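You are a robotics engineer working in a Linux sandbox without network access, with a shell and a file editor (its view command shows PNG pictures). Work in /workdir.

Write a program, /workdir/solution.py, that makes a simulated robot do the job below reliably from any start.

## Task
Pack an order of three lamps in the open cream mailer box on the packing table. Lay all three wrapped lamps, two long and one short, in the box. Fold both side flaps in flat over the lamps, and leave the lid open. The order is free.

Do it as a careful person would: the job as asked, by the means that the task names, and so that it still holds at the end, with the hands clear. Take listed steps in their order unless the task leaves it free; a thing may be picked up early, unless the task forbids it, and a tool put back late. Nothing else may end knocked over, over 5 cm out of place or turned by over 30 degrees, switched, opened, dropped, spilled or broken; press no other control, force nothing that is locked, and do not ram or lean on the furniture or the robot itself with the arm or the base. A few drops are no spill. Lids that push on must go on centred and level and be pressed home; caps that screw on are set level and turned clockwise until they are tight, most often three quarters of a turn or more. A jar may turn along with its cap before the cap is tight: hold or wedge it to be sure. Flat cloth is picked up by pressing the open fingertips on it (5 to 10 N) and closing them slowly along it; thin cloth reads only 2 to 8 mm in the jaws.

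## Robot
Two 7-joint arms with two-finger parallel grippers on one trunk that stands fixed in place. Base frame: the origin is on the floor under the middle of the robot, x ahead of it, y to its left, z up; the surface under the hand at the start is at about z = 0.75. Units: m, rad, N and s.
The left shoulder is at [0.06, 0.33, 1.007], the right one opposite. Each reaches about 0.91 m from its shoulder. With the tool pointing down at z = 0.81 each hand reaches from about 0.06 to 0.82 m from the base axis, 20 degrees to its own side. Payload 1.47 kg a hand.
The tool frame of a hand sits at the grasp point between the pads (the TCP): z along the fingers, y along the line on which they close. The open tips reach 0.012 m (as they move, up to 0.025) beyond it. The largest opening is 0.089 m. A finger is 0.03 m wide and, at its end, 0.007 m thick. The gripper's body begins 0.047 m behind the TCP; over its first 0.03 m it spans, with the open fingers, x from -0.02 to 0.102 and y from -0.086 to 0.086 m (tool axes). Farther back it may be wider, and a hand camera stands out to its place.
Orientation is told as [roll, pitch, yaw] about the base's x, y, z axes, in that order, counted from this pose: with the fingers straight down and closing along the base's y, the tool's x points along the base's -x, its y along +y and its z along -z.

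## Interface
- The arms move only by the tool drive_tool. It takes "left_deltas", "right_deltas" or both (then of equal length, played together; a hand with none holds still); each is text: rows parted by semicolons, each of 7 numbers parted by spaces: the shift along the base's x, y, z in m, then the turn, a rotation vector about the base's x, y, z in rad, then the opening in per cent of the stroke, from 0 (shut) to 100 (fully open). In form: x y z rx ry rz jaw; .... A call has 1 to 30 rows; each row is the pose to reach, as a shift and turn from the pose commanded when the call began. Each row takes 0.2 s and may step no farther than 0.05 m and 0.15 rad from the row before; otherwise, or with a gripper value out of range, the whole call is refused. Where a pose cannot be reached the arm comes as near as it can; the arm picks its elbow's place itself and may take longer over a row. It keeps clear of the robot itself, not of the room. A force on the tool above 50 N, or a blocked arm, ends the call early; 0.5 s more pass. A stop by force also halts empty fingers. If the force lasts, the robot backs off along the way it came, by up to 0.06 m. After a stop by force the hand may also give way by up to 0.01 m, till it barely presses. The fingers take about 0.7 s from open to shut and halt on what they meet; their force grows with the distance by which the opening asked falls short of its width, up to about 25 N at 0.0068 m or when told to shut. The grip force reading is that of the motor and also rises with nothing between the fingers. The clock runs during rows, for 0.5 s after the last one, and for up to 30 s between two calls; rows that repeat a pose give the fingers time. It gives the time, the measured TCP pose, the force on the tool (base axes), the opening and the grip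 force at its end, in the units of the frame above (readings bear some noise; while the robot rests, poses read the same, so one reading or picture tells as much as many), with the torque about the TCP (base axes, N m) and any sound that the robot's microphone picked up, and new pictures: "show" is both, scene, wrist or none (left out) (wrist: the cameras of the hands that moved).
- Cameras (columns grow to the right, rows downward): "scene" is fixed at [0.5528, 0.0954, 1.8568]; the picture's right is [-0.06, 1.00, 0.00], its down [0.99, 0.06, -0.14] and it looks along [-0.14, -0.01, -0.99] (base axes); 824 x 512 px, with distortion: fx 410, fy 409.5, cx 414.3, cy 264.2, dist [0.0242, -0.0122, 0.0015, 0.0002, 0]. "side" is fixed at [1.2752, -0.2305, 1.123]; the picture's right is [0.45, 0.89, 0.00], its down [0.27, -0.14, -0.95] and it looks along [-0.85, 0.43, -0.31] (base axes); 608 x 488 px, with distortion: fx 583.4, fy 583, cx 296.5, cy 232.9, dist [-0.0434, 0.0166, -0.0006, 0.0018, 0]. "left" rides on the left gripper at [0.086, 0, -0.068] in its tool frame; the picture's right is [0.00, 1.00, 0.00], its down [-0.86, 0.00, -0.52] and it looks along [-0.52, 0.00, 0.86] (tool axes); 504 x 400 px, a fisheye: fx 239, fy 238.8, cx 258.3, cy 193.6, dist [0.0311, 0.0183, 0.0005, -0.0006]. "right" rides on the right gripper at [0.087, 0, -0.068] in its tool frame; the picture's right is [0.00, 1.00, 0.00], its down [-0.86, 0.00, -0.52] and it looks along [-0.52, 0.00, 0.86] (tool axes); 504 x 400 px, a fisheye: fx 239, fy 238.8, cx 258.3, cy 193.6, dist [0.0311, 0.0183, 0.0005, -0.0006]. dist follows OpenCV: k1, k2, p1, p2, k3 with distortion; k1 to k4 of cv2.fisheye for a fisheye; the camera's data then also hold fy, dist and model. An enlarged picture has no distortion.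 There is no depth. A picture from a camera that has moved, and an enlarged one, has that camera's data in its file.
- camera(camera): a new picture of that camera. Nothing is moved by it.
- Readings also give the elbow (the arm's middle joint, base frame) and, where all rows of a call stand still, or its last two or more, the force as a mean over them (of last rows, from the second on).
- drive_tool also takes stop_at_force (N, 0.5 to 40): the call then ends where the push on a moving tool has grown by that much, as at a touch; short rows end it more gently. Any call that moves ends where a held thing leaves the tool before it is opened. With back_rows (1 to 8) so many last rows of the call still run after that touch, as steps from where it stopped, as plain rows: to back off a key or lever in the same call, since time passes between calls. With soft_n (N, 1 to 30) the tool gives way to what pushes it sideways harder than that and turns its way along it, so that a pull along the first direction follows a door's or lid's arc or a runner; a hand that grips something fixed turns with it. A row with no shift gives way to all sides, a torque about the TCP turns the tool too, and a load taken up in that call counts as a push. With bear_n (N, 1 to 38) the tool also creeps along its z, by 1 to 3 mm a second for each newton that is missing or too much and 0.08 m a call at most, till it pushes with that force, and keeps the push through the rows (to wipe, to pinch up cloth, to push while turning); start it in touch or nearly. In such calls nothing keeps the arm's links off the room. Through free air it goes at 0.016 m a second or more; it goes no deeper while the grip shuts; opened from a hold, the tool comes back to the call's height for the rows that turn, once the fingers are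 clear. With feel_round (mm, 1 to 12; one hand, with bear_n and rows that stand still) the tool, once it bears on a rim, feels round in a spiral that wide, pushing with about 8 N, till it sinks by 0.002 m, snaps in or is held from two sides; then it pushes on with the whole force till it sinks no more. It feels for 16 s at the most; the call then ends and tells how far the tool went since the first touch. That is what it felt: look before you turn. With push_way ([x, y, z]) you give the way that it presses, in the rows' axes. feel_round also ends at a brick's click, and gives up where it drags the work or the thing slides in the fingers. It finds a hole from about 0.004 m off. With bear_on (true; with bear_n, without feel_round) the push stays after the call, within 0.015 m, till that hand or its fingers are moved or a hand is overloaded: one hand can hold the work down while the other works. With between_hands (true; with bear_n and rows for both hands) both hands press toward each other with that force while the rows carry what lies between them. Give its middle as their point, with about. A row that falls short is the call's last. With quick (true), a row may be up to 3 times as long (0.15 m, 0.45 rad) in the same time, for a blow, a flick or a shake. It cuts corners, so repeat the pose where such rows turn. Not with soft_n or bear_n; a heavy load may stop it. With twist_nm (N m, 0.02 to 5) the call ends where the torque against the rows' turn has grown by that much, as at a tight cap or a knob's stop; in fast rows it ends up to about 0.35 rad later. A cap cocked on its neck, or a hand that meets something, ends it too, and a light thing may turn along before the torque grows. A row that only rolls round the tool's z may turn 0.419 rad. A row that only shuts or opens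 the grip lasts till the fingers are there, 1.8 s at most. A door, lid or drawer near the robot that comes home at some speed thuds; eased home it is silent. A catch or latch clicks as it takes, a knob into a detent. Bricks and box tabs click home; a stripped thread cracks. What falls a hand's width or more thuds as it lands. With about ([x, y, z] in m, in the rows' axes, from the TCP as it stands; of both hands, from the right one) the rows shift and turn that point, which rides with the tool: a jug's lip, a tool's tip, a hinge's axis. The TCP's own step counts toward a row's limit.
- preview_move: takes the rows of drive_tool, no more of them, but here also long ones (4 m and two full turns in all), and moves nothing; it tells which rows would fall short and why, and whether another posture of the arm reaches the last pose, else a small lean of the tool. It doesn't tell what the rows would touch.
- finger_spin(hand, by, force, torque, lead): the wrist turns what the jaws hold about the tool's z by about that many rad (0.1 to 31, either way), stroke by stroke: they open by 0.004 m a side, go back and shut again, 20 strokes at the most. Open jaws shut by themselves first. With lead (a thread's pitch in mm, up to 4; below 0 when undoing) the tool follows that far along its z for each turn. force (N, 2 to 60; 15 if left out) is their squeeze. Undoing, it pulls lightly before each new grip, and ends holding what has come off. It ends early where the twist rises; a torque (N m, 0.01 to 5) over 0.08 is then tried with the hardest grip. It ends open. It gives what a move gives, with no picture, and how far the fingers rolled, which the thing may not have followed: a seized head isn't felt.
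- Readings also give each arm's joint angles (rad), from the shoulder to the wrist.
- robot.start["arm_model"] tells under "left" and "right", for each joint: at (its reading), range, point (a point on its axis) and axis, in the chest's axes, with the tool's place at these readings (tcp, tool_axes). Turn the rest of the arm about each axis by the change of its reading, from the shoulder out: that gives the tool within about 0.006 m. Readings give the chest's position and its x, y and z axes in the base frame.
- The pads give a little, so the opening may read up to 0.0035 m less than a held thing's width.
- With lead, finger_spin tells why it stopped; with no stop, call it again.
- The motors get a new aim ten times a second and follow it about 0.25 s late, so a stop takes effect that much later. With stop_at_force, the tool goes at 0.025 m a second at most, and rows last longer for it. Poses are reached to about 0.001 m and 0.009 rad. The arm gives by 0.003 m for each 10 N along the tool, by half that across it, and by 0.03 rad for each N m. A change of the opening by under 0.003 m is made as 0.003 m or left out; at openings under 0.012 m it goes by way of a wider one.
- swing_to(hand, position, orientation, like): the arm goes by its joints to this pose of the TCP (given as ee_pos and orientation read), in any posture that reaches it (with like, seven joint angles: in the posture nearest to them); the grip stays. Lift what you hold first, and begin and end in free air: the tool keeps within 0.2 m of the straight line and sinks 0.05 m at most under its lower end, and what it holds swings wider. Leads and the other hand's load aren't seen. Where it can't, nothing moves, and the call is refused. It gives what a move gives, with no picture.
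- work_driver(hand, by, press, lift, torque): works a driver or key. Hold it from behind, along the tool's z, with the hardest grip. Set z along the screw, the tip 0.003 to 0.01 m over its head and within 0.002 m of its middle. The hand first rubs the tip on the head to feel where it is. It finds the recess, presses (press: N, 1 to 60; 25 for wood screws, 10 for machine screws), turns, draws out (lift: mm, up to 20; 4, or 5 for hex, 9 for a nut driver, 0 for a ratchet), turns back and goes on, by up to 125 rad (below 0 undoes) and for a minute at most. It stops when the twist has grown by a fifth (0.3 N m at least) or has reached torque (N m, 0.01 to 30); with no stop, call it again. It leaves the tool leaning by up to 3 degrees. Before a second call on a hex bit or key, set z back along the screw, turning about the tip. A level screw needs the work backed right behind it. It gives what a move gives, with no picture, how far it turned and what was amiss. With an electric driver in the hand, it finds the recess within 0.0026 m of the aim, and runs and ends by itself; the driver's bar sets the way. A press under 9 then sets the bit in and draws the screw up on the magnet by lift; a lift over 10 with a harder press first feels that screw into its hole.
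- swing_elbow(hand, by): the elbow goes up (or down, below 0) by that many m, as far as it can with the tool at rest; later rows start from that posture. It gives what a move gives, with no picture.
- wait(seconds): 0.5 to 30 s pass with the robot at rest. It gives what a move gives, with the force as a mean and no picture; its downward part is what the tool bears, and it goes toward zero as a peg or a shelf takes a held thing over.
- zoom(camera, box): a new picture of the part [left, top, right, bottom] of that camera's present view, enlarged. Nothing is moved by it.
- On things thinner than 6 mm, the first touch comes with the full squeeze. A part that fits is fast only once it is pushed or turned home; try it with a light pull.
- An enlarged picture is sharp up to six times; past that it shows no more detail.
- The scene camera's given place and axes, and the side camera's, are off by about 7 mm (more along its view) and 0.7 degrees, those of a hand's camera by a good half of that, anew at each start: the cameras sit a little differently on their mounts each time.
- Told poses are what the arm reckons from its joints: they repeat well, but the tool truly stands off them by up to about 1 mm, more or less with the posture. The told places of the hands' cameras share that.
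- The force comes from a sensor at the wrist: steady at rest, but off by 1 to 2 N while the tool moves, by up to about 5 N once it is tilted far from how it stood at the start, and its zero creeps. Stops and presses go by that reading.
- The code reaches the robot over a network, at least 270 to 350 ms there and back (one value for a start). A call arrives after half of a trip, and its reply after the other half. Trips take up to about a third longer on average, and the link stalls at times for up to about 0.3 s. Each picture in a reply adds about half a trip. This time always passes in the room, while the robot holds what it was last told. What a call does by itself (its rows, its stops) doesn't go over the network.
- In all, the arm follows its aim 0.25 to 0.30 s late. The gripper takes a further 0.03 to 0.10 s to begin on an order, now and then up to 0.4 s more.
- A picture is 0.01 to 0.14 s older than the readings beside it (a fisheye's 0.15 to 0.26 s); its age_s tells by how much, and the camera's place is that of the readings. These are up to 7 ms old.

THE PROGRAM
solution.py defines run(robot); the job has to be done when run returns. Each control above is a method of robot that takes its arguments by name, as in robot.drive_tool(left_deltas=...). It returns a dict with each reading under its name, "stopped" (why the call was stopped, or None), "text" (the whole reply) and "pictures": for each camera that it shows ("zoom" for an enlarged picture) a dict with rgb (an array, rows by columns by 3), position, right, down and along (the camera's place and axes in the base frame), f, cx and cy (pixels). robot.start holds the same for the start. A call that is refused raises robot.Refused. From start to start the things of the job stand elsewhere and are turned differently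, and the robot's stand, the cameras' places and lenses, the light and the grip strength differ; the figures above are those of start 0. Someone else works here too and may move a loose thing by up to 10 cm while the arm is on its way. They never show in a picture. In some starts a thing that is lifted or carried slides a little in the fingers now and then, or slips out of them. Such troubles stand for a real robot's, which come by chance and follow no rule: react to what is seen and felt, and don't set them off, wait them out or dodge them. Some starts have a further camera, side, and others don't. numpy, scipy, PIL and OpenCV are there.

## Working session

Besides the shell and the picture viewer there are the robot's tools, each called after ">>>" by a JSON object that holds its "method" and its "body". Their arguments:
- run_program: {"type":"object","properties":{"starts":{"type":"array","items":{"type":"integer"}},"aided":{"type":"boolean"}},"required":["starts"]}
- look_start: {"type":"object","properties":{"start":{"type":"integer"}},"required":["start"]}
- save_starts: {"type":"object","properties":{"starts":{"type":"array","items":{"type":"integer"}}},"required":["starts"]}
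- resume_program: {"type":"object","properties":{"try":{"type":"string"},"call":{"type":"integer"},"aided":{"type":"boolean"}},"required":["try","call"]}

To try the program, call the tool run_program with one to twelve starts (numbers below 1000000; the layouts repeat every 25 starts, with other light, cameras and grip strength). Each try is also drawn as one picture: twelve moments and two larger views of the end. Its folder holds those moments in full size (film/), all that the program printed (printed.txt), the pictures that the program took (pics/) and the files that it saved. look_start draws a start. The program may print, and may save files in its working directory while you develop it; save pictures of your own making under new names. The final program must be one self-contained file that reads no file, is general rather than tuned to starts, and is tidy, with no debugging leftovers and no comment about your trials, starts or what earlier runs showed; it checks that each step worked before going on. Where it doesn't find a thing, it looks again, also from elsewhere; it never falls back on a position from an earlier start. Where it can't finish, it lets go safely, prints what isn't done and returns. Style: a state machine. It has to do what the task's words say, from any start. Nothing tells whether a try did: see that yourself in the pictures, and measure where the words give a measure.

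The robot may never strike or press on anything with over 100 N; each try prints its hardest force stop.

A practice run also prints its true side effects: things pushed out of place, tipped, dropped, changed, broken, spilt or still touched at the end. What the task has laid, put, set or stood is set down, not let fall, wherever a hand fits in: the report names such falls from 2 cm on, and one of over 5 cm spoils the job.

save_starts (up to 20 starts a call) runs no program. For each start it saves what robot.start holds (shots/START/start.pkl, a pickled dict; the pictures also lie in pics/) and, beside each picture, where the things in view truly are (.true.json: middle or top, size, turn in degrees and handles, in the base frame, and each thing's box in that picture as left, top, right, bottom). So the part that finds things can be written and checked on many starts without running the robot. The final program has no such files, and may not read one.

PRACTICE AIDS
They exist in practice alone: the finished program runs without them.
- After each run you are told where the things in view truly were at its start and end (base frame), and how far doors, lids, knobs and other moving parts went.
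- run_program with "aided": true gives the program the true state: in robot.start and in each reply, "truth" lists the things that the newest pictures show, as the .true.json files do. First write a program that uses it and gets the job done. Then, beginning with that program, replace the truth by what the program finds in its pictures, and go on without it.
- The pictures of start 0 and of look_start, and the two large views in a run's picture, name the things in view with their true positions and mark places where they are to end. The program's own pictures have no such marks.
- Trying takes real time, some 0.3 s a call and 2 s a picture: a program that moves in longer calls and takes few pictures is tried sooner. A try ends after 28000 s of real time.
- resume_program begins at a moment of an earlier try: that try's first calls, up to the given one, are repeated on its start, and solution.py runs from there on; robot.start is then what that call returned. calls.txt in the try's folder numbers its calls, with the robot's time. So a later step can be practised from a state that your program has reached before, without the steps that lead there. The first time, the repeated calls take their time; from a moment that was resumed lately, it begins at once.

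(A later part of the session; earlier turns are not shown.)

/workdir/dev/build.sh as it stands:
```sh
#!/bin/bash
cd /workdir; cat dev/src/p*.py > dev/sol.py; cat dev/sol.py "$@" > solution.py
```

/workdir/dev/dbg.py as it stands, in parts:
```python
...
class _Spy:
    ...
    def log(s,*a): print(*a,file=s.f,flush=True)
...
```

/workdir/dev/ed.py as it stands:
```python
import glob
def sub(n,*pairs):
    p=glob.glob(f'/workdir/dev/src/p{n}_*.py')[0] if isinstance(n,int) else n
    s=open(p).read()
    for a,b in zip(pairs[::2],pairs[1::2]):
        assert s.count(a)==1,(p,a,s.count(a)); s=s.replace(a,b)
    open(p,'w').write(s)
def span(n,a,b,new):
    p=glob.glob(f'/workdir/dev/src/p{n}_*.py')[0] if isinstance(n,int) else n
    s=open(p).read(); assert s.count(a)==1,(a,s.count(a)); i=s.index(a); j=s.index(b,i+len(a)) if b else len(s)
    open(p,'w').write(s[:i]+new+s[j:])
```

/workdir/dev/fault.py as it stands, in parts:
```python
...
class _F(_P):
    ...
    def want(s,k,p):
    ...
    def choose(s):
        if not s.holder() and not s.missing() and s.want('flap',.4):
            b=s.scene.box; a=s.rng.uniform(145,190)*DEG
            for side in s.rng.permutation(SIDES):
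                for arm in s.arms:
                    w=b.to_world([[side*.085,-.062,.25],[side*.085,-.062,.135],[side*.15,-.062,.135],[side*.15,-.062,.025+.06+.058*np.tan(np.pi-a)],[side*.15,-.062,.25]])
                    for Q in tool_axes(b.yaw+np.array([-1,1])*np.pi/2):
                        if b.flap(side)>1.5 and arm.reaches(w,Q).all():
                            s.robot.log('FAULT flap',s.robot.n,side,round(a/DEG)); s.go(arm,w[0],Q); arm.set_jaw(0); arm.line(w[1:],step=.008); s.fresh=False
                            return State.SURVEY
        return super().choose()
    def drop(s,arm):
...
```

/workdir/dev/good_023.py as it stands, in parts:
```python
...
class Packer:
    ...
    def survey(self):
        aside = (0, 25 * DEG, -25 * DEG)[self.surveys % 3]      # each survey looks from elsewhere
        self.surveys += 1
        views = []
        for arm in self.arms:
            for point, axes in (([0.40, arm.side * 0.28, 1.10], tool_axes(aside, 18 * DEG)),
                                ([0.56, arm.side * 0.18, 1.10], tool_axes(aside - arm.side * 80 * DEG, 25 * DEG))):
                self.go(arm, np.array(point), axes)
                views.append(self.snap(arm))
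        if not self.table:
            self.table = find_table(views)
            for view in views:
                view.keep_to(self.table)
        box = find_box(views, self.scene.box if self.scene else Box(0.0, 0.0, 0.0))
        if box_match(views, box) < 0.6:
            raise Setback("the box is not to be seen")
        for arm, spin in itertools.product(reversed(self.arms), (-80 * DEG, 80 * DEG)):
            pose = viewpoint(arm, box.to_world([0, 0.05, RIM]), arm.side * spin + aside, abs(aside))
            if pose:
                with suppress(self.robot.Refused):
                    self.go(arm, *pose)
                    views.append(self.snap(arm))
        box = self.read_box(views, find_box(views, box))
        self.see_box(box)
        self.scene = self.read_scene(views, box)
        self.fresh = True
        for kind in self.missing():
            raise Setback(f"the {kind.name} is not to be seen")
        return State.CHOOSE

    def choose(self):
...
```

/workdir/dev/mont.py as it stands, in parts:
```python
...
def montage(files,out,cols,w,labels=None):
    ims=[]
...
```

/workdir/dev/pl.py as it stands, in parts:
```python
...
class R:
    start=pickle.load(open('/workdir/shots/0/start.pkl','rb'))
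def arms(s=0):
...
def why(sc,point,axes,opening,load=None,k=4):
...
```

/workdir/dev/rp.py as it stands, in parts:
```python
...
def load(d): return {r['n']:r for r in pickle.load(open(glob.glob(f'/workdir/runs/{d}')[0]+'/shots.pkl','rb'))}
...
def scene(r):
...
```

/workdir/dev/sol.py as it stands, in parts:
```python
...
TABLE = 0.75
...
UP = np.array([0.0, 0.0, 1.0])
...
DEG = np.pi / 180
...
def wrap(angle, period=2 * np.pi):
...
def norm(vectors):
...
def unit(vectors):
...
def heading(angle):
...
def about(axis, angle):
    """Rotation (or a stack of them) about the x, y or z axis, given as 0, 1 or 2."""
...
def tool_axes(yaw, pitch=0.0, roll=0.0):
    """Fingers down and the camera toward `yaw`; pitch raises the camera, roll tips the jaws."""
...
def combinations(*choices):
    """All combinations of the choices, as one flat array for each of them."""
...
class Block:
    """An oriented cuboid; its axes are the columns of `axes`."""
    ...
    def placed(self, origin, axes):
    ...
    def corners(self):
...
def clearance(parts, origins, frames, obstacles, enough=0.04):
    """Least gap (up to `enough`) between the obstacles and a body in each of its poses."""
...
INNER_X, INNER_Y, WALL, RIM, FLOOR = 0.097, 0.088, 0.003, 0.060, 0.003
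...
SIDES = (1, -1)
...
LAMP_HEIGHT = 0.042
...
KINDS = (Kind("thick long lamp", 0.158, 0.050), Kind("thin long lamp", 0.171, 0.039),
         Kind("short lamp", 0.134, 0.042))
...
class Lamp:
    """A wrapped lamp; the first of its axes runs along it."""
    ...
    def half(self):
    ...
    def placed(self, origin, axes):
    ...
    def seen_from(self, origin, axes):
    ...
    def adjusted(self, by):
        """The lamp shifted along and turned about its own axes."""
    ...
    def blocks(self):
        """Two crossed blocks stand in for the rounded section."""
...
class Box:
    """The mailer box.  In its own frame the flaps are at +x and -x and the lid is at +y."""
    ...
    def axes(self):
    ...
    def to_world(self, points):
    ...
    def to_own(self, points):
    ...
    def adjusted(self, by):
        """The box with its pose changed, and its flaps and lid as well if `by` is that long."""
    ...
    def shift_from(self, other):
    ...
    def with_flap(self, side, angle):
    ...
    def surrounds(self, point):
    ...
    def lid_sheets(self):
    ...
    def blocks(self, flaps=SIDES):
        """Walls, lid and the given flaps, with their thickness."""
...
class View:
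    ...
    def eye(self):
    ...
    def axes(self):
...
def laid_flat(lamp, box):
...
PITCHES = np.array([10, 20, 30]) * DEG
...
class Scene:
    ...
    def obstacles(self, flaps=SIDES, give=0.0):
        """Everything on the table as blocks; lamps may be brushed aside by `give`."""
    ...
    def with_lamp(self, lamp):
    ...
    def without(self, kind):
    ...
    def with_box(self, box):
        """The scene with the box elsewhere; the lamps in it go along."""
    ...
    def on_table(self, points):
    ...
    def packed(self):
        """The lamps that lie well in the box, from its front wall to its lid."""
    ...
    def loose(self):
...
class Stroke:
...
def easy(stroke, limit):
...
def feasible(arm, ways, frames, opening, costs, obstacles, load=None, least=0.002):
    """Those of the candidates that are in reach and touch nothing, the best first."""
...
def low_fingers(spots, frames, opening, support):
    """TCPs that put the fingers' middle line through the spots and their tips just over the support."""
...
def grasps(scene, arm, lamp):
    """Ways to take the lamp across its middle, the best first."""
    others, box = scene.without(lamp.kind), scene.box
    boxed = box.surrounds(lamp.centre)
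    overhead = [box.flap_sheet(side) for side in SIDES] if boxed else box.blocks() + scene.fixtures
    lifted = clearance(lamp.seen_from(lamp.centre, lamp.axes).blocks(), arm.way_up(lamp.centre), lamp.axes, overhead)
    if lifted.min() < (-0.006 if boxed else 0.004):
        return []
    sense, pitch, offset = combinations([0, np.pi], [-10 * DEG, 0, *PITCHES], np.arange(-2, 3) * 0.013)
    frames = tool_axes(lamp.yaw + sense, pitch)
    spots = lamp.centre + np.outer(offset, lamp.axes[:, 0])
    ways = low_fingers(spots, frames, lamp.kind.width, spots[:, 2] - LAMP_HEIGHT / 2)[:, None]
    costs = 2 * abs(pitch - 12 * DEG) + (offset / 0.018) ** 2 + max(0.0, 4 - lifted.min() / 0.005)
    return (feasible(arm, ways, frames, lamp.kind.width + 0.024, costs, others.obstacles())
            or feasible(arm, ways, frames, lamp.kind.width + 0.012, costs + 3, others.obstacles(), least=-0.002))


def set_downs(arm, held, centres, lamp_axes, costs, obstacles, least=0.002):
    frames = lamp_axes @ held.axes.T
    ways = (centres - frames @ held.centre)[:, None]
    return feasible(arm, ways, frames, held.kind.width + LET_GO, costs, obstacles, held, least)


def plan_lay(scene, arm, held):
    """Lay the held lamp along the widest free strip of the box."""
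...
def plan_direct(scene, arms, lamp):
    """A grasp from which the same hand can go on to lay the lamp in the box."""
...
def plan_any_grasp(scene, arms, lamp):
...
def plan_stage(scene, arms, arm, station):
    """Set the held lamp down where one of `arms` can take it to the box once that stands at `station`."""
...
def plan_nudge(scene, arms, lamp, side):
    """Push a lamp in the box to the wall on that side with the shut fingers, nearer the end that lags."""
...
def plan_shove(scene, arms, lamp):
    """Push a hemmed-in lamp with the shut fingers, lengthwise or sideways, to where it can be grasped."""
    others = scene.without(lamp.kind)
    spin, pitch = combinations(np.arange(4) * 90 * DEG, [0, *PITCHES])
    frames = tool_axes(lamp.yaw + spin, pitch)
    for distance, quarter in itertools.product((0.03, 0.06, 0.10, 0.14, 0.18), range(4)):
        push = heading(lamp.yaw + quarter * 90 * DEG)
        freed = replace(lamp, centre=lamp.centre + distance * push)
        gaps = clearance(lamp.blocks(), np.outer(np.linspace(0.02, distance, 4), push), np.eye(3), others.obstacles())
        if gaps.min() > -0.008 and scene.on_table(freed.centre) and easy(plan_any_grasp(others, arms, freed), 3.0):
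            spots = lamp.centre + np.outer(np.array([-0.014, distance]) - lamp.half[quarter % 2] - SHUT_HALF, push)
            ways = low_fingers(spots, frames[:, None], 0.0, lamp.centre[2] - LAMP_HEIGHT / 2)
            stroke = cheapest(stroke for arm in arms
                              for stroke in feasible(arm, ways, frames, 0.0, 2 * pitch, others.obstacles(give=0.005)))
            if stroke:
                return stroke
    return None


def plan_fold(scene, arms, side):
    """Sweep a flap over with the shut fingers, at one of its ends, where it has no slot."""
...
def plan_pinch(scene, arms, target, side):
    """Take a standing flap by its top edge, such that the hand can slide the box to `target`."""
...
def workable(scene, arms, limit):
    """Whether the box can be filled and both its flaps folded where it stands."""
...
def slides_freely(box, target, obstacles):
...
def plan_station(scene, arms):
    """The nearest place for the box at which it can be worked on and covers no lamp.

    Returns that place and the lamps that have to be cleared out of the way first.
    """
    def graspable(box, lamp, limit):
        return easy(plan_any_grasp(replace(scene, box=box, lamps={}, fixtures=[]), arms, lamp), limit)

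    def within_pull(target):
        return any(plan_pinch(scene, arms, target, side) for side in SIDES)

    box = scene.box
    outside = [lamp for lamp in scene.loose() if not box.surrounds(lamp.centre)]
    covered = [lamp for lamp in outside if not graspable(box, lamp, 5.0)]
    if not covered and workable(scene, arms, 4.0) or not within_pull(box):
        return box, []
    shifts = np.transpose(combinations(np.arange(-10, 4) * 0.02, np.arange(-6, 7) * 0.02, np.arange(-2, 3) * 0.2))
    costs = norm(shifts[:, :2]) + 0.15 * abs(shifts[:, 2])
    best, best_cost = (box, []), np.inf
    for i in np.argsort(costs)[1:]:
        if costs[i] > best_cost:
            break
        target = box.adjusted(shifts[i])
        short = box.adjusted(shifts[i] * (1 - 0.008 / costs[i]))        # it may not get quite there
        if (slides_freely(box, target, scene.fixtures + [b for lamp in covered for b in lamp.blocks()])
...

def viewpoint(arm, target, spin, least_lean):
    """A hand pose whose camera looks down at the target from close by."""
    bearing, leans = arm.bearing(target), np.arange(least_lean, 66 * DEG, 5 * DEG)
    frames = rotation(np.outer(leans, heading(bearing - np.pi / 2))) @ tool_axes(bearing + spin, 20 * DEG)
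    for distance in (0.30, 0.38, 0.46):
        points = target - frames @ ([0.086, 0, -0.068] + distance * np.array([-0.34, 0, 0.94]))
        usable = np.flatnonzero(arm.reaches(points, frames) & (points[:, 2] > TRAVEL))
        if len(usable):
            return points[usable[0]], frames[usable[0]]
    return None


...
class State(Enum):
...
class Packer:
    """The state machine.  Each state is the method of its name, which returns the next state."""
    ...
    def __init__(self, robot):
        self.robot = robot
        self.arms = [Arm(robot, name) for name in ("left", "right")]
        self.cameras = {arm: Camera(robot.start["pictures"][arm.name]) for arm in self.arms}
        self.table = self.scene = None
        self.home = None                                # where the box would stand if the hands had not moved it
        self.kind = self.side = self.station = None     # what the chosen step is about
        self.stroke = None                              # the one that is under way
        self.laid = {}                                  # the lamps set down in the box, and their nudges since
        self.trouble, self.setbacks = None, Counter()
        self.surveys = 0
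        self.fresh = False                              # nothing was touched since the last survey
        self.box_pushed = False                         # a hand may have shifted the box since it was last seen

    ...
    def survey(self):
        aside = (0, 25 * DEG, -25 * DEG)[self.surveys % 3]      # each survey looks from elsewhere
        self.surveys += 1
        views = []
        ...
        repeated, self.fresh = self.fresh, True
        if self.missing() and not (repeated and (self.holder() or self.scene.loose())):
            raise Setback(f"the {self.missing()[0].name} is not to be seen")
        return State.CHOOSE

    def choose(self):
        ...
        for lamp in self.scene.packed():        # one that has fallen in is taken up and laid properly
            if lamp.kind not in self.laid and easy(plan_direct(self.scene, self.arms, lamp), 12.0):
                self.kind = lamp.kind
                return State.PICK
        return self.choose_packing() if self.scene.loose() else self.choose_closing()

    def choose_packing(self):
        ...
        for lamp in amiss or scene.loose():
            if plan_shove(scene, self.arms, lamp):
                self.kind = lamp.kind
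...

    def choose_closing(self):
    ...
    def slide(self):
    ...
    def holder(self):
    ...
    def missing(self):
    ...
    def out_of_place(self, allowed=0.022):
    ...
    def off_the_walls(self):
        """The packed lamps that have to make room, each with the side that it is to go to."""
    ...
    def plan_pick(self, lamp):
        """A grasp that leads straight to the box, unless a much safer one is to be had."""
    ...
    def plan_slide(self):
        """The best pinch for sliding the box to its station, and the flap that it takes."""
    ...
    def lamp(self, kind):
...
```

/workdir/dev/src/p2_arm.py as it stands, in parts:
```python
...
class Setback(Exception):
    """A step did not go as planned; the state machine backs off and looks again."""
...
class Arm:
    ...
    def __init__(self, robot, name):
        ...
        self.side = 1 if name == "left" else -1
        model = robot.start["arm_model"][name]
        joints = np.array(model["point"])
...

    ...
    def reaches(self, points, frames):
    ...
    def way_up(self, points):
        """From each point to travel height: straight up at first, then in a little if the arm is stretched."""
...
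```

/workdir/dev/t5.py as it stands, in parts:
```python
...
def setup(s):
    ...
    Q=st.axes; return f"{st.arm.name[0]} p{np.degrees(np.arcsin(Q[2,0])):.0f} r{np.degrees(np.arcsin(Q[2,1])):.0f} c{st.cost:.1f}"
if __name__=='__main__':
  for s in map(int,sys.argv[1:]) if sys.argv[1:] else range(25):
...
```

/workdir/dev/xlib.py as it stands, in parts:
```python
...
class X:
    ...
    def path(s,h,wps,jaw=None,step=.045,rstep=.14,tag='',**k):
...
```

```bash
cd /workdir; cat > dev/t17.py <<'E'
"""abstract simulation of the decision logic from perturbed scenes"""
import sys; sys.path.insert(0,'dev')
from t5 import *
import sol, multiprocessing as mp
from sol import *
def free(sc,l,m=0.0): return clearance(l.blocks(),0*UP,np.eye(3),sc.without(l.kind).obstacles())[0]>m and sc.on_table(l.centre+[.04,0,0])
def play(sc,arms,home):
    p=Packer.__new__(Packer); p.__dict__.update(arms=arms,scene=sc,home=home,kind=None,side=None,station=None,laid={l.kind:2 for l in sc.packed() if abs(sc.box.to_own(l.centre)[1])+l.half[1]>INNER_Y-1e-4},trouble=None,setbacks=Counter(),fresh=True); out=[]
    for a in arms: a.park=lambda:0
    p.report=lambda:State.DONE
    for _ in range(30):
        try: s=p.choose()
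        except Setback as e: return out+['STUCK']
        out.append(s.name[:3].lower()); sc=p.scene; b=sc.box
        if s is State.DONE: return out+(['AWAY'] if p.out_of_place(.04) else [])+(['FELL'] if len(p.laid)<3 or min(p.laid.values())<0 else [])
        if s is State.SLIDE:
            if not p.plan_slide()[0]: return out+['NOPINCH']
            p.scene=sc.with_box(b.adjusted(p.station.shift_from(b)))
        if s is State.FOLD:
            if not plan_fold(sc,arms,p.side): return out+['NOFOLD']
            p.scene=replace(sc,box=b.with_flap(p.side,0.))
        if s is State.NUDGE:
            l=sc.lamps[p.kind]; p.scene=sc.with_lamp(Lamp(l.kind,b.to_world([0,p.side*(INNER_Y-l.half[1]),.024]),b.axes)); p.laid[l.kind]=p.laid.get(l.kind,-9)+1
        if s is State.SHOVE:
            l=sc.lamps[p.kind]; st=plan_shove(sc,arms,l); v=st.way[1]-st.way[0]; p.scene=sc.with_lamp(replace(l,centre=l.centre+v-.014*unit(v)))
        if s is State.PICK:
            l=sc.lamps[p.kind]; g=p.plan_pick(l); a=g.arm; a.load=l.seen_from(g.way[0],g.axes); p.scene=sc=sc.without(l.kind); p.laid.pop(l.kind,None)
            st=None if p.station else plan_lay(sc,a,a.load)
            if st: p.laid[l.kind]=0
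            else:
                out.append('sta'); st=plan_stage(sc,arms,a,p.station or b)
                if not st: return out+['NOSTAGE']
            p.scene=sc.with_lamp(laid_flat(a.load.placed(st.way[0],st.axes),b)); a.load=None
    return out+['LOOP']
def one(k):
    mode,i=k; rng=np.random.default_rng(i); sc,arms=setup(i%25); home=sc.box; info=''
    if mode=='in':
        sc=sc.with_box(plan_station(sc,arms)[0]); b=sc.box; n=rng.integers(3)
        for kind,side in zip(KINDS[:n],rng.permutation(SIDES)): sc=sc.with_lamp(Lamp(kind,b.to_world([0,side*(INNER_Y-kind.width/2),.024]),b.axes))
        while True:
            l=Lamp(KINDS[n],b.to_world([rng.normal(0,.02),rng.normal(0,.03),.024]),about(2,b.yaw+rng.normal(0,.5)))
            if free(sc,l,-.001) and b.surrounds(l.centre): break
        sc=sc.with_lamp(l); info=f'n{n} {(b.to_own(l.centre)[:2]*1e3).round()} {wrap(l.yaw-b.yaw,np.pi)/DEG:.0f}'
    if mode=='lamp':
        kind=KINDS[rng.integers(3)]; l0=sc.lamps[kind]
        while True:
            l=Lamp(kind,l0.centre+rng.uniform(.04,.1)*heading(rng.uniform(0,6.28)),about(2,l0.yaw+rng.uniform(-.5,.5)))
            if free(sc,l): break
        sc=sc.with_lamp(l); info=f'{kind.name[:5]} {l.centre.round(2).tolist()}'
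    if mode=='box':
        while True:
            j=rng.uniform(.04,.1)*heading(rng.uniform(0,6.28))+rng.uniform(-.3,.3)*UP; b=sc.box.adjusted(j)
            if clearance(b.blocks(),0*UP,np.eye(3),sc.obstacles()[8:])[0]>0: break
        sc=replace(sc,box=b); home=b; info=f'{b.x:.2f} {b.y:.2f} {b.yaw/DEG:.0f}'
    t=time.time(); out=play(sc,arms,home); return i,info,out,round(time.time()-t)
if __name__=='__main__':
    mode=sys.argv[1]; I=range(int(sys.argv[2])) if len(sys.argv)==3 else map(int,sys.argv[3:])
    with mp.Pool(2) as P: R=P.map(one,[(mode,i) for i in I],1)
    print(mode,Counter(r[2][-1] for r in R),'max t',max(r[3] for r in R),'sta',sum('sta' in r[2] for r in R),'sho',sum('sho' in r[2] for r in R))
    for i,info,out,t in R:
        if out[-1]!='don': print(i,info,' '.join(out[:12]+out[12:][-1:]),t)
E
export OMP_NUM_THREADS=1; timeout 570 python dev/t17.py in 100
```

```text
in Counter({'don': 67, 'FELL': 30, 'STUCK': 3}) max t 3 sta 0 sho 0
7 n2 [10. 11.] 3 fol sli fol don FELL 0
10 n2 [-21.  -4.] 19 fol sli fol don FELL 0
12 n1 [-3. -7.] 5 STUCK 0
14 n0 [-7. 37.] 1 nud pic nud pic fol fol don FELL 2
15 n2 [-11.   6.] 6 fol fol don FELL 0
18 n2 [ 22. -16.] -0 fol fol don FELL 0
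19 n1 [  2. -26.] -11 nud pic fol fol don FELL 1
26 n2 [ 27. -13.] -2 fol sli fol don FELL 0
29 n2 [ 1. -5.] -5 fol sli fol don FELL 0
32 n2 [  6. -13.] 13 fol sli fol don FELL 0
33 n2 [-11.  18.] 1 fol sli fol don FELL 0
37 n0 [ -9. -39.] 19 nud pic nud pic fol sli fol don FELL 2
44 n2 [ 6. -3.] -18 fol fol don FELL 0
50 n2 [16.  7.] 5 fol fol don FELL 0
52 n2 [ 5. -2.] -3 fol fol don FELL 0
53 n2 [  1. -21.] -5 fol fol don FELL 0
57 n0 [ 3. 11.] -34 STUCK 1
60 n0 [11.  7.] 23 nud pic nud pic fol sli fol don FELL 2
62 n1 [-8. -4.] 14 STUCK 0
66 n2 [ 12. -20.] 8 fol fol don FELL 0
68 n1 [ 5. 39.] -15 nud pic fol fol don FELL 1
71 n2 [10. -3.] -3 fol fol don FELL 0
72 n2 [16. 15.] -2 fol sli fol don FELL 0
73 n2 [ 16. -11.] 8 fol sli fol don FELL 1
76 n1 [-6. -9.] 11 nud pic fol sli fol don FELL 2
78 n2 [ 14. -10.] 1 fol fol don FELL 0
81 n0 [12. 41.] 9 nud pic nud pic fol fol don FELL 3
82 n2 [ 6. 26.] 2 fol sli fol don FELL 0
85 n2 [ -8. -18.] 2 fol sli fol don FELL 0
86 n2 [-16.  15.] 11 fol fol don FELL 0
90 n1 [ 2. 48.] 2 nud pic fol fol don FELL 1
91 n2 [12. -6.] -9 fol fol don FELL 0
96 n2 [-4. 11.] 5 fol fol don FELL 0
```

```bash
cd /workdir; export OMP_NUM_THREADS=1; timeout 570 python dev/t17.py lamp 100
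```

```text
lamp Counter({'don': 99, 'STUCK': 1}) max t 21 sta 8 sho 1
54 thick [0.46, -0.38, 0.77] sli pic nud pic nud STUCK 7
```

```bash
cd /workdir; export OMP_NUM_THREADS=1; timeout 575 python dev/t17.py box 75
```

```text
box Counter({'don': 75}) max t 25 sta 5 sho 0
```

```bash
cd /workdir; cat > dev/t18.py <<'E'
import sys; sys.path.insert(0,'dev')
import t17
from t17 import *
from pl import why
def play(sc,arms,home):
    b=sc.box; print('box',round(b.x,3),round(b.y,3),round(b.yaw/DEG),[(b.to_own(l.centre)[:2]*1e3).round().tolist() for l in sc.packed()])
    p=Packer.__new__(Packer); p.scene=sc
    for l,side in p.off_the_walls():
        print(' need',l.kind.name,side,d(plan_nudge(sc,arms,l,side)),'alone',d(plan_nudge(replace(sc,lamps={}),arms,l,side)),'other',d(plan_nudge(replace(sc,lamps={}),arms,l,-side)),'grasp',d(plan_any_grasp(sc,arms,l)))
        for dx,dy,sk in itertools.product((0,),(-.02,0,.02),(-.1,0,.1)):
            m=Lamp(l.kind,b.to_world([dx,dy,.024]),about(2,b.yaw+sk)); print('   ',dy,sk,d(plan_nudge(sc,arms,m,side)),end=';')
        print()
        st=plan_nudge(replace(sc,lamps={}),arms,l,side)
        if st: print(why(sc.without(l.kind),st.way[0],st.axes,0,k=2))
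    return ['x']
t17.play=play
for i in (12,57,62): print(one(('in',i))[1])
E
python dev/t18.py
```

```text
box 0.788 0.157 36 [[0.0, -63.0], [-3.0, -7.0]]
 need thin long lamp 1 NONE alone l p20 r10 c2.4 other l p20 r10 c2.4 grasp NONE
    -0.02 -0.1 NONE;    -0.02 0 NONE;    -0.02 0.1 NONE;    0 -0.1 l p20 r10 c12.7;    0 0 l p20 r10 c11.1;    0 0.1 l p20 r10 c12.7;    0.02 -0.1 l p30 r0 c2.3;    0.02 0 l p30 r0 c1.8;    0.02 0.1 l p10 r10 c2.3;
[(-18.8, 'pad+', 'thick'), (-15.1, 'rib+', 'thick')]
n1 [-3. -7.] 5
box 0.804 0.076 145 [[3.0, 11.0]]
 need thick long lamp -1 NONE alone NONE other l p20 r-10 c4.4 grasp NONE
    -0.02 -0.1 l p30 r0 c1.3;    -0.02 0 l p20 r0 c1.4;    -0.02 0.1 l p20 r0 c1.3;    0 -0.1 l p30 r0 c2.4;    0 0 l p20 r0 c1.9;    0 0.1 l p20 r0 c2.7;    0.02 -0.1 l p29 r10 c4.7;    0.02 0 l p29 r10 c4.4;    0.02 0.1 l p20 r0 c5.1;
n0 [ 3. 11.] -34
box 0.788 0.157 36 [[-8.0, -4.0], [-0.0, 63.0]]
 need thin long lamp -1 NONE alone l p20 r10 c4.8 other l p10 r10 c5.1 grasp NONE
    -0.02 -0.1 l p20 r10 c3.2;    -0.02 0 l p20 r10 c2.1;    -0.02 0.1 l p20 r10 c3.2;    0 -0.1 NONE;    0 0 l p30 r0 c13.3;    0 0.1 NONE;    0.02 -0.1 NONE;    0.02 0 NONE;    0.02 0.1 NONE;
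[(-13.8, 'rib-', 'thick'), (-13.0, 'pad-', 'thick')]
n1 [-8. -4.] 14
```

```bash
cd /workdir/dev; python - <<'E'
from ed import *
span(5,"    sense, pitch, offset = combinations([0, np.pi], [-10","def set_downs(",'''    for spare, least, slack in ((0.024, 0.002, [0]), (0.012, -0.002, [0]), (0.014, -0.003, [-1, 0, 1]))[:2 + boxed]:
        sense, pitch, offset, aside, askew = combinations([0, np.pi], [-10 * DEG, 0, *PITCHES],
                                                          np.arange(-2, 3) * 0.013, slack, slack)
        frames = tool_axes(lamp.yaw + sense + 7 * DEG * askew, pitch)
        spots = lamp.centre + np.outer(offset, lamp.axes[:, 0]) + np.outer(0.004 * aside, lamp.axes[:, 1])
        ways = low_fingers(spots, frames, lamp.kind.width, spots[:, 2] - LAMP_HEIGHT / 2)[:, None]
        costs = (2 * abs(pitch - 12 * DEG) + (offset / 0.018) ** 2 + max(0.0, 4 - lifted.min() / 0.005)
                 + 3 * (least < 0) + 0.5 * (abs(aside) + abs(askew)))
        strokes = feasible(arm, ways, frames, lamp.kind.width + spare, costs, others.obstacles(), least=least)
        if strokes:
            return strokes
    return []


''')
E
bash build.sh; cd ..; export OMP_NUM_THREADS=1; timeout 570 python dev/t17.py in 100 | cut -c1-60
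cat > dev/t18.py <<'E'
import sys; sys.path.insert(0,'dev')
import t17
from t17 import *
from pl import why
def play(sc,arms,home):
    b=sc.box; l=min(sc.packed(),key=lambda l:abs(b.to_own(l.centre)[1])); o=[]
    for a in arms:
      for sense in (0,np.pi):
        for p in (0,10,20,30):
            Q=tool_axes(l.yaw+sense,p*DEG); P=low_fingers(l.centre,Q,.05,TABLE+FLOOR)
            if a.reaches(np.r_[P[None],a.way_up(P)],Q).all(): o.append((why(sc.without(l.kind),P,Q,l.kind.width+.012,k=2),p))
    print(d(plan_any_grasp(sc,arms,l)),d(plan_direct(sc,arms,l)),max(o,default=None),end=' ')
    return ['x']
t17.play=play
for i in map(int,sys.argv[1:]): print(i,one(('in',i))[1])
E
python dev/t18.py 7 14 15 29 50 52 60 71 76 91
```

```text
in Counter({'don': 75, 'FELL': 24, 'STUCK': 1}) max t 3 sta 
7 n2 [10. 11.] 3 fol sli fol don FELL 0
10 n2 [-21.  -4.] 19 fol sli fol don FELL 0
12 n1 [-3. -7.] 5 STUCK 0
15 n2 [-11.   6.] 6 fol fol don FELL 0
18 n2 [ 22. -16.] -0 fol fol don FELL 0
26 n2 [ 27. -13.] -2 fol sli fol don FELL 0
29 n2 [ 1. -5.] -5 fol sli fol don FELL 0
33 n2 [-11.  18.] 1 fol sli fol don FELL 0
37 n0 [ -9. -39.] 19 nud pic nud pic fol sli fol don FELL 2
44 n2 [ 6. -3.] -18 fol fol don FELL 0
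50 n2 [16.  7.] 5 fol fol don FELL 0
53 n2 [  1. -21.] -5 fol fol don FELL 0
66 n2 [ 12. -20.] 8 fol fol don FELL 0
68 n1 [ 5. 39.] -15 nud pic fol fol don FELL 1
71 n2 [10. -3.] -3 fol fol don FELL 0
72 n2 [16. 15.] -2 fol sli fol don FELL 0
73 n2 [ 16. -11.] 8 fol sli fol don FELL 0
78 n2 [ 14. -10.] 1 fol fol don FELL 0
81 n0 [12. 41.] 9 nud pic nud pic fol fol don FELL 3
82 n2 [ 6. 26.] 2 fol sli fol don FELL 0
85 n2 [ -8. -18.] 2 fol sli fol don FELL 0
86 n2 [-16.  15.] 11 fol fol don FELL 0
90 n1 [ 2. 48.] 2 nud pic fol fol don FELL 1
91 n2 [12. -6.] -9 fol fol don FELL 0
96 n2 [-4. 11.] 5 fol fol don FELL 0
NONE NONE ([(-13.9, 'rib+', 'thick'), (-7.8, 'pad+', 'thick')], 20) 7 n2 [10. 11.] 3
l p10 r0 c9.9 l p10 r0 c10.6 ([(-2.8, 'knuckle+', 'lid'), (-2.8, 'knuckle+', 'wall+y')], 10) 14 n0 [-7. 37.] 1
l p20 r0 c13.0 l p10 r0 c15.6 ([(-9.2, 'rib-', 'thick'), (-3.8, 'pad-', 'thick')], 20) 15 n2 [-11.   6.] 6
l p20 r0 c12.6 l p20 r0 c15.4 None 29 n2 [ 1. -5.] -5
NONE NONE ([(-10.5, 'rib+', 'thick'), (-4.6, 'pad+', 'thick')], 0) 50 n2 [16.  7.] 5
l p10 r0 c9.2 l p10 r0 c11.3 ([(-4.8, 'rib-', 'thick'), (1.4, 'pad-', 'thick')], 0) 52 n2 [ 5. -2.] -3
l p20 r0 c8.4 l p20 r0 c9.0 ([(-20.3, 'housing', 'flap+'), (5.3, 'elbow+', 'lid')], 30) 60 n0 [11.  7.] 23
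l p20 r0 c12.8 l p20 r0 c15.8 ([(-6.1, 'rib+', 'thick'), (-0.1, 'pad+', 'thick')], 30) 71 n2 [10. -3.] -3
r p20 r0 c9.6 r p20 r0 c10.4 ([(-2.5, 'housing', 'flap+'), (2.5, 'knuckle+', 'thick')], 30) 76 n1 [-6. -9.] 11
l p10 r0 c12.7 l p10 r0 c15.6 ([(-10.3, 'rib-', 'thick'), (-4.9, 'pad-', 'thick')], 10) 91 n2 [12. -6.] -9
```

```bash
cd /workdir/dev; python - <<'E'
from ed import *
sub(6,"            if lamp.kind not in self.laid and easy(plan_direct(self.scene, self.arms, lamp), 12.0):",
"            if lamp.kind not in self.laid and self.setbacks[State.PICK] < 3 and plan_direct(self.scene, self.arms, lamp):")
sub('/workdir/dev/t17.py',"    t=time.time(); out=play(",'''    if mode=='new':
        while True:
            b=Box(rng.uniform(.62,.88),rng.uniform(-.06,.25),rng.uniform(0,6.28))
            if clearance(b.blocks(),0*UP,np.eye(3),sc.fixtures)[0]>0.005: break
        sc=replace(sc,box=b,lamps={}); home=b; info=f'{b.x:.2f} {b.y:.2f} {b.yaw/DEG:.0f}'
        for kind,Y in zip(KINDS,((-.44,0),(-.15,.2),(.03,.44))):
            while True:
                l=Lamp(kind,np.array([rng.uniform(.23,.63),rng.uniform(*Y),TABLE+.021]),about(2,rng.uniform(0,6.28)))
                if free(sc,l,.012): break
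            sc=sc.with_lamp(l); info+=f' {l.centre[:2].round(2).tolist()}'
    t=time.time(); out=play(''')
E
bash build.sh; cd ..; export OMP_NUM_THREADS=1; timeout 575 python dev/t17.py new 120
```

```text
new Counter({'don': 116, 'STUCK': 3, 'LOOP': 1}) max t 170 sta 20 sho 2
16 0.77 0.07 34 [0.37, -0.17] [0.58, 0.15] [0.29, 0.31] pic nud pic nud STUCK 14
106 0.88 -0.05 44 [0.42, -0.02] [0.25, 0.07] [0.62, 0.09] sho sho sho sho sho sho sho sho sho sho sho sho LOOP 170
113 0.64 -0.01 52 [0.34, -0.37] [0.52, 0.14] [0.31, 0.4] pic nud pic nud STUCK 14
117 0.71 0.10 109 [0.23, -0.05] [0.57, 0.08] [0.42, 0.07] pic nud STUCK 7
```

```bash
cd /workdir; cat > dev/t19.py <<'E'
import sys; sys.path.insert(0,'dev')
import t17
from t17 import *
from mont import montage
ims=[]
def top(sc):
    im=np.full((400,440,3),255,np.uint8); P=lambda c:np.int32(np.c_[220-c[:,1]*400,470-c[:,0]*400])
    for b in sc.box.blocks()+sc.fixtures: cv2.polylines(im,[cv2.convexHull(P(b.corners()))],True,(0,0,0))
    for l in sc.lamps.values(): cv2.polylines(im,[cv2.convexHull(P(l.blocks()[0].corners()))],True,(0,0,255),2)
    return im
def play(sc,arms,home):
    ims.append(top(sc)); print([d(plan_pinch(sc,arms,sc.box,s)) for s in SIDES],[d(plan_any_grasp(sc,arms,l)) for l in sc.lamps.values()]); return ['x']
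t17.play=play
for a in sys.argv[1:]: one((a.split(':')[0],int(a.split(':')[1])))
montage(ims,'dev/m.png',len(ims),280)
E
python dev/t19.py new:16 new:106 new:113 new:117 lamp:54
```

```text
['NONE', 'l p9 r-20 c0.3'] ['l p10 r0 c0.4', 'NONE', 'r p10 r0 c0.4']
['NONE', 'r p9 r20 c0.3'] ['l p10 r0 c0.4', 'l p10 r0 c0.4', 'NONE']
['l p9 r20 c0.3', 'l p9 r-20 c0.3'] ['r p10 r0 c0.4', 'NONE', 'l p10 r0 c0.4']
['l p9 r20 c0.3', 'r p9 r-20 c0.3'] ['l p10 r0 c0.4', 'NONE', 'NONE']
['l p19 r20 c0.5', 'r p19 r-20 c0.5'] ['l p10 r0 c0.4', 'NONE', 'l p10 r0 c0.4']
```

View /workdir/dev/m.png

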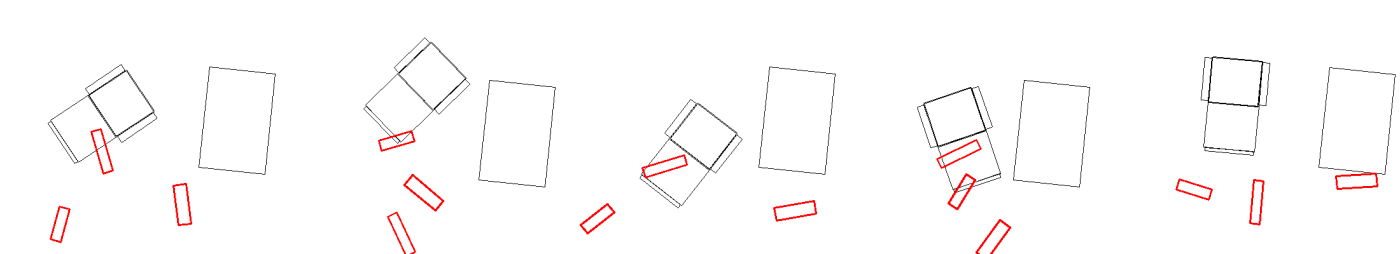

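```bash
cd /workdir; cat > dev/t20.py <<'E'
import sys; sys.path.insert(0,'dev')
from t17 import *
o=[]
for s in range(25):
    sc,a=setup(s); G=[]
    for l in sc.lamps.values():
        col=[Block(l.centre,l.axes,l.half+.2*UP)]
        G.append([clearance(col,0*UP,np.eye(3),ob,.2)[0]*1e3 for ob in (sc.box.lid_sheets(),sc.fixtures,sc.without(l.kind).obstacles()[9:])])
    o.append(np.min(G,0).round().astype(int))
print(np.sort(np.array(o).T,axis=1))
E
python dev/t20.py
```

```text
[[-43 -15  -8   1  12  32  44  50  62  94  96  99 126 187 189 194 200 200 200 200 200 200 200 200 200]
 [ 16  37  42  45  47  53  56  67  68  68  70  75  76  79  82  85  86  88  91  92  94 110 112 125 126]
 [ 20  31  31  45  59  63  68  68  69  71  88  91  94  95 107 134 151 161 164 170 177 183 200 200 200]]
```

```bash
cd /workdir/dev; python - <<'E'
from ed import *
span(5,"    shifts = np.transpose(combinations(np.arange(-10, 4)","def viewpoint(",'''    shifts = np.transpose(combinations(np.arange(-10, 7) * 0.02, np.arange(-9, 10) * 0.02, np.arange(-4, 5) * 0.2))
    costs = norm(shifts[:, :2]) + 0.15 * abs(shifts[:, 2]) + 0.1 * np.maximum(abs(shifts[:, 2]) - 0.4, 0)
    best, best_cost = (box, []), np.inf
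    for i in np.argsort(costs)[1:]:
        if costs[i] > best_cost:
            break
        target = box.adjusted(shifts[i])
        short = box.adjusted(shifts[i] * (1 - 0.008 / costs[i]))        # it may not get quite there
        if not (all(graspable(short, lamp, 1.5) for lamp in covered)
                and slides_freely(box, target, scene.fixtures + [b for lamp in covered for b in lamp.blocks()])):
            continue
        final = workable(scene.with_box(short), arms, 2.7)
        in_the_way = [lamp for lamp in outside
                      if not (slides_freely(box, target, lamp.blocks()) and graspable(target, lamp, 2.5))]
        cost = costs[i] + 0.03 * len(in_the_way) + 0.08 * (not final)
        if cost < best_cost and (final or covered) and within_pull(target):
            best, best_cost = (target, in_the_way), cost
    return best


''')
sub(5,'''    """The nearest place for the box at which it can be worked on and covers no lamp.
''','''    """The nearest place for the box at which it covers no lamp and, if both can be had, can be worked on.
''',"spin, pitch = combinations(np.arange(4) * 90 * DEG, [0, *PITCHES])","spin, pitch = combinations(np.arange(4) * 90 * DEG, np.arange(-2, 4) * 14 * DEG)",
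"0.0, 2 * pitch, others.obstacles(give=0.005)))","0.0, abs(pitch), others.obstacles(give=0.005)))","(0.03, 0.06, 0.10, 0.14, 0.18), range(4)","np.arange(0.03, 0.25, 0.035), range(4)")
sub(6,"            if plan_shove(scene, self.arms, lamp):","            if not plan_any_grasp(scene, self.arms, lamp) and plan_shove(scene, self.arms, lamp):",
'''        if self.missing() and not (repeated and (self.holder() or self.scene.loose())):
            raise Setback(f"the {self.missing()[0].name} is not to be seen")
''','''        for kind in self.missing():
            if not repeated or self.lid_searched and not (self.holder() or self.scene.loose()):
                raise Setback(f"the {kind.name} is not to be seen")
''',
'''        return self.choose_packing() if self.scene.loose() else self.choose_closing()
''','''        if self.scene.loose():
            return self.choose_packing()
        return self.choose_search() if self.missing() else self.choose_closing()

    def choose_search(self):
        """The one place that no picture shows is under the lid, so the box is moved off it."""
        self.lid_searched, box = True, self.scene.box
        hidden = laid_flat(Lamp(self.missing()[0], box.lid_sheets()[0].centre, box.axes), box)
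        self.station, _ = plan_station(self.scene.with_lamp(hidden), self.arms)
        return State.SURVEY if self.station is box else State.SLIDE
''',"        self.surveys = 0\n","        self.surveys, self.lid_searched = 0, False\n")
E
bash build.sh; cd ..; export OMP_NUM_THREADS=1; timeout 400 python dev/t17.py new x 16 106 113 117;  python dev/t17.py lamp x 54
```

```text
new Counter({'don': 4}) max t 51 sta 2 sho 0
lamp Counter({'STUCK': 1}) max t 15 sta 0 sho 0
54 thick [0.46, -0.38, 0.77] sli pic nud pic nud STUCK 15
```

```bash
cd /workdir; OMP_NUM_THREADS=1 python dev/t5.py 1 4 5 7 8 9 10 12 13 22 23 24 | cut -c1-90; cd dev; python - <<'E'
from ed import *
import pickle
m=pickle.load(open('/workdir/shots/0/start.pkl','rb'))['arm_model']
open('resume.py','w').write(f'''
_run0=run
def run(robot):
    class R:
        Refused=robot.Refused
        start=dict(robot.start)
        def __getattr__(s,k): return getattr(robot,k)
    R.start.setdefault('arm_model',{m!r})
    R.start['pictures']={{n:robot.camera(camera=n)['pictures'][n] for n in('left','right')}}
    _run0(R())
''')
sub('/workdir/dev/fault.py',"        return super().choose()",'''        if not s.holder() and s.want('cover',1):
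            sc=s.scene; b=sc.box; J=np.transpose(combinations(np.arange(-10,3)*.02,np.arange(-8,9)*.02,np.arange(-3,4)*.2))
            c=[min(norm((b.adjusted(j).lid_sheets()[0].centre-l.centre)[:2]) for l in sc.lamps.values()) for j in J]
            for i in np.argsort(abs(np.array(c)-s.rng.uniform(0,.09))+.2*norm(J*[1,1,.15])):
                s.station=b.adjusted(J[i])
                if slides_freely(b,s.station,sc.obstacles()[8:]) and s.plan_slide()[0]:
                    s.robot.log('FAULT cover',s.robot.n,J[i]*[100,100,57],round(c[i],3)); s.slide(); return State.SURVEY
        return super().choose()''')
E
cd ..; bash dev/build.sh dev/dbg.py dev/resume.py; sed -n 77,81p runs/024_start44/calls.txt | cut -c1-100
```

```text
1 [-10  -4   0] [] 10.0s | ['r p10 r0 c1.1', 'l p20 r0 c2.5', 'l p20 r0 c2.4'] fold ['l p1
4 [-12   2   0] [] 14.1s | ['l p20 r0 c1.6', 'l p30 r0 c4.0', 'l p10 r0 c2.7'] fold ['l p0
5 [  0   2 -23] [] 0.9s | ['l p10 r0 c0.7', 'l p10 r0 c0.7', 'l p10 r0 c0.7'] fold ['l p0 
7 [ 4  0 23] [] 2.2s | ['l p20 r0 c1.3', 'l p20 r0 c1.4', 'l p20 r0 c1.1'] fold ['l p20 r0
8 [4 2 0] [] 1.4s | ['l p10 r0 c0.7', 'l p10 r0 c0.7', 'l p20 r0 c1.4'] fold ['l p10 r-0 c
9 [-4 -4  0] [] 6.4s | ['l p20 r0 c0.9', 'l p20 r0 c6.5', 'l p20 r0 c0.9'] fold ['r p50 r0
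10 [-10   4   0] [] 7.3s | ['l p20 r0 c0.9', 'l p20 r0 c1.8', 'l p20 r0 c0.9'] fold ['l p0
12 [-4  2  0] [] 1.8s | ['l p20 r0 c0.9', 'l p20 r0 c0.9', 'l p20 r0 c0.9'] fold ['l p40 r
13 [-6  0  0] [] 2.8s | ['l p10 r0 c0.8', 'l p10 r0 c0.8', 'l p10 r0 c0.8'] fold ['l p0 r0
22 [2 2 0] [] 0.8s | ['l p20 r0 c0.9', 'l p20 r0 c0.9', 'l p20 r0 c0.9'] fold ['l p40 r-0 
23 [-2  2  0] [] 0.9s | ['l p10 r0 c0.8', 'l p10 r0 c0.8', 'l p10 r0 c0.8'] fold ['l p10 r
24 [-2  0  0] [] 1.2s | ['l p10 r0 c0.7', 'l p10 r0 c0.7', 'l p10 r0 c0.7'] fold ['l p50 r
77 156.8 s drive_tool
78 157.9 s drive_tool
79 159.2 s drive_tool
80 162.0 s swing_to
81 162.3 s camera
```

>>> {"method": "resume_program", "body": {"try": "024_start44", "call": 79, "aided": true}}

```text
start 44: the program ran to its end; ended at 518 s after 149 calls; force stops 0; side effects: none; picture: runs/025_start44/film.png
truly, at the start (base frame, m): long wrapped lamp middle [0.394, -0.057, 0.771], turned 97.0 degrees; mailer box top [0.796, 0.095, 0.753], turned 128.0 degrees; long wrapped lamp middle [0.358, -0.147, 0.771], turned 103.0 degrees; short wrapped lamp middle [0.425, 0.037, 0.771], turned 113.0 degrees; mailer box right flap middle [0.725, 0.182, 0.843], turned to 110.0 degrees (shut 0.0, open 180.0); mailer box left flap middle [0.863, 0.004, 0.843], turned to 110.0 degrees (shut 0.0, open 180.0); mailer box tuck flap middle [0.58, -0.074, 0.824], turned to 68.0 degrees (shut 90.0, open 0.0); mailer box lid middle [0.654, -0.016, 0.81], turned to 180.9 degrees (shut 0.0, open 180.0)
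truly, at the end (base frame, m): long wrapped lamp middle [0.742, 0.053, 0.772], turned -140.0 degrees; mailer box top [0.797, 0.095, 0.753], turned 128.0 degrees; long wrapped lamp middle [0.844, 0.125, 0.774], turned 37.0 degrees; short wrapped lamp middle [0.783, 0.099, 0.774], turned 36.0 degrees; mailer box right flap middle [0.756, 0.143, 0.808], turned to -0.0 degrees (shut 0.0, open 180.0); mailer box left flap middle [0.834, 0.044, 0.808], turned to -0.0 degrees (shut 0.0, open 180.0); white weighing tray middle [0.545, 0.508, 0.762], turned -90.0 degrees; sticker sheet middle [0.55, 0.605, 0.75], turned -86.0 degrees; green pass sticker middle [0.6, 0.608, 0.751], turned -70.0 degrees
truly, parts that move: mailer box right flap turns from 0 (shut) to 180 (open) degrees: 110 at the start, -0 to 110.1 on the way, -0 at the end; mailer box left flap turns from 0 (shut) to 180 (open) degrees: 110 at the start, -0 to 110.1 on the way, -0 at the end; mailer box tuck flap turns from 90 (shut) to 0 (open) degrees: 68 at the start, 55.6 to 68 on the way, 55.6 at the end; mailer box lid turns from 0 (shut) to 180 (open) degrees: 180.9 at the start, 180.9 to 194.1 on the way, 194.1 at the end; parcel scale tare button slides from 0 (shut) to 2 (open) mm: -0 at the start, -0 to -0 on the way, -0 at the end
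All three lamps lie in the box, both side flaps are folded in, and the lid is open.
```

```bash
cd /workdir
(cat dev/dbg.py dev/fault.py; echo "SEED=0; FAULTS=dict(cover=1); DROP_AT=(0.3,1.15)") > dev/tail.py; bash dev/build.sh dev/tail.py
```

```text
(no output)
```

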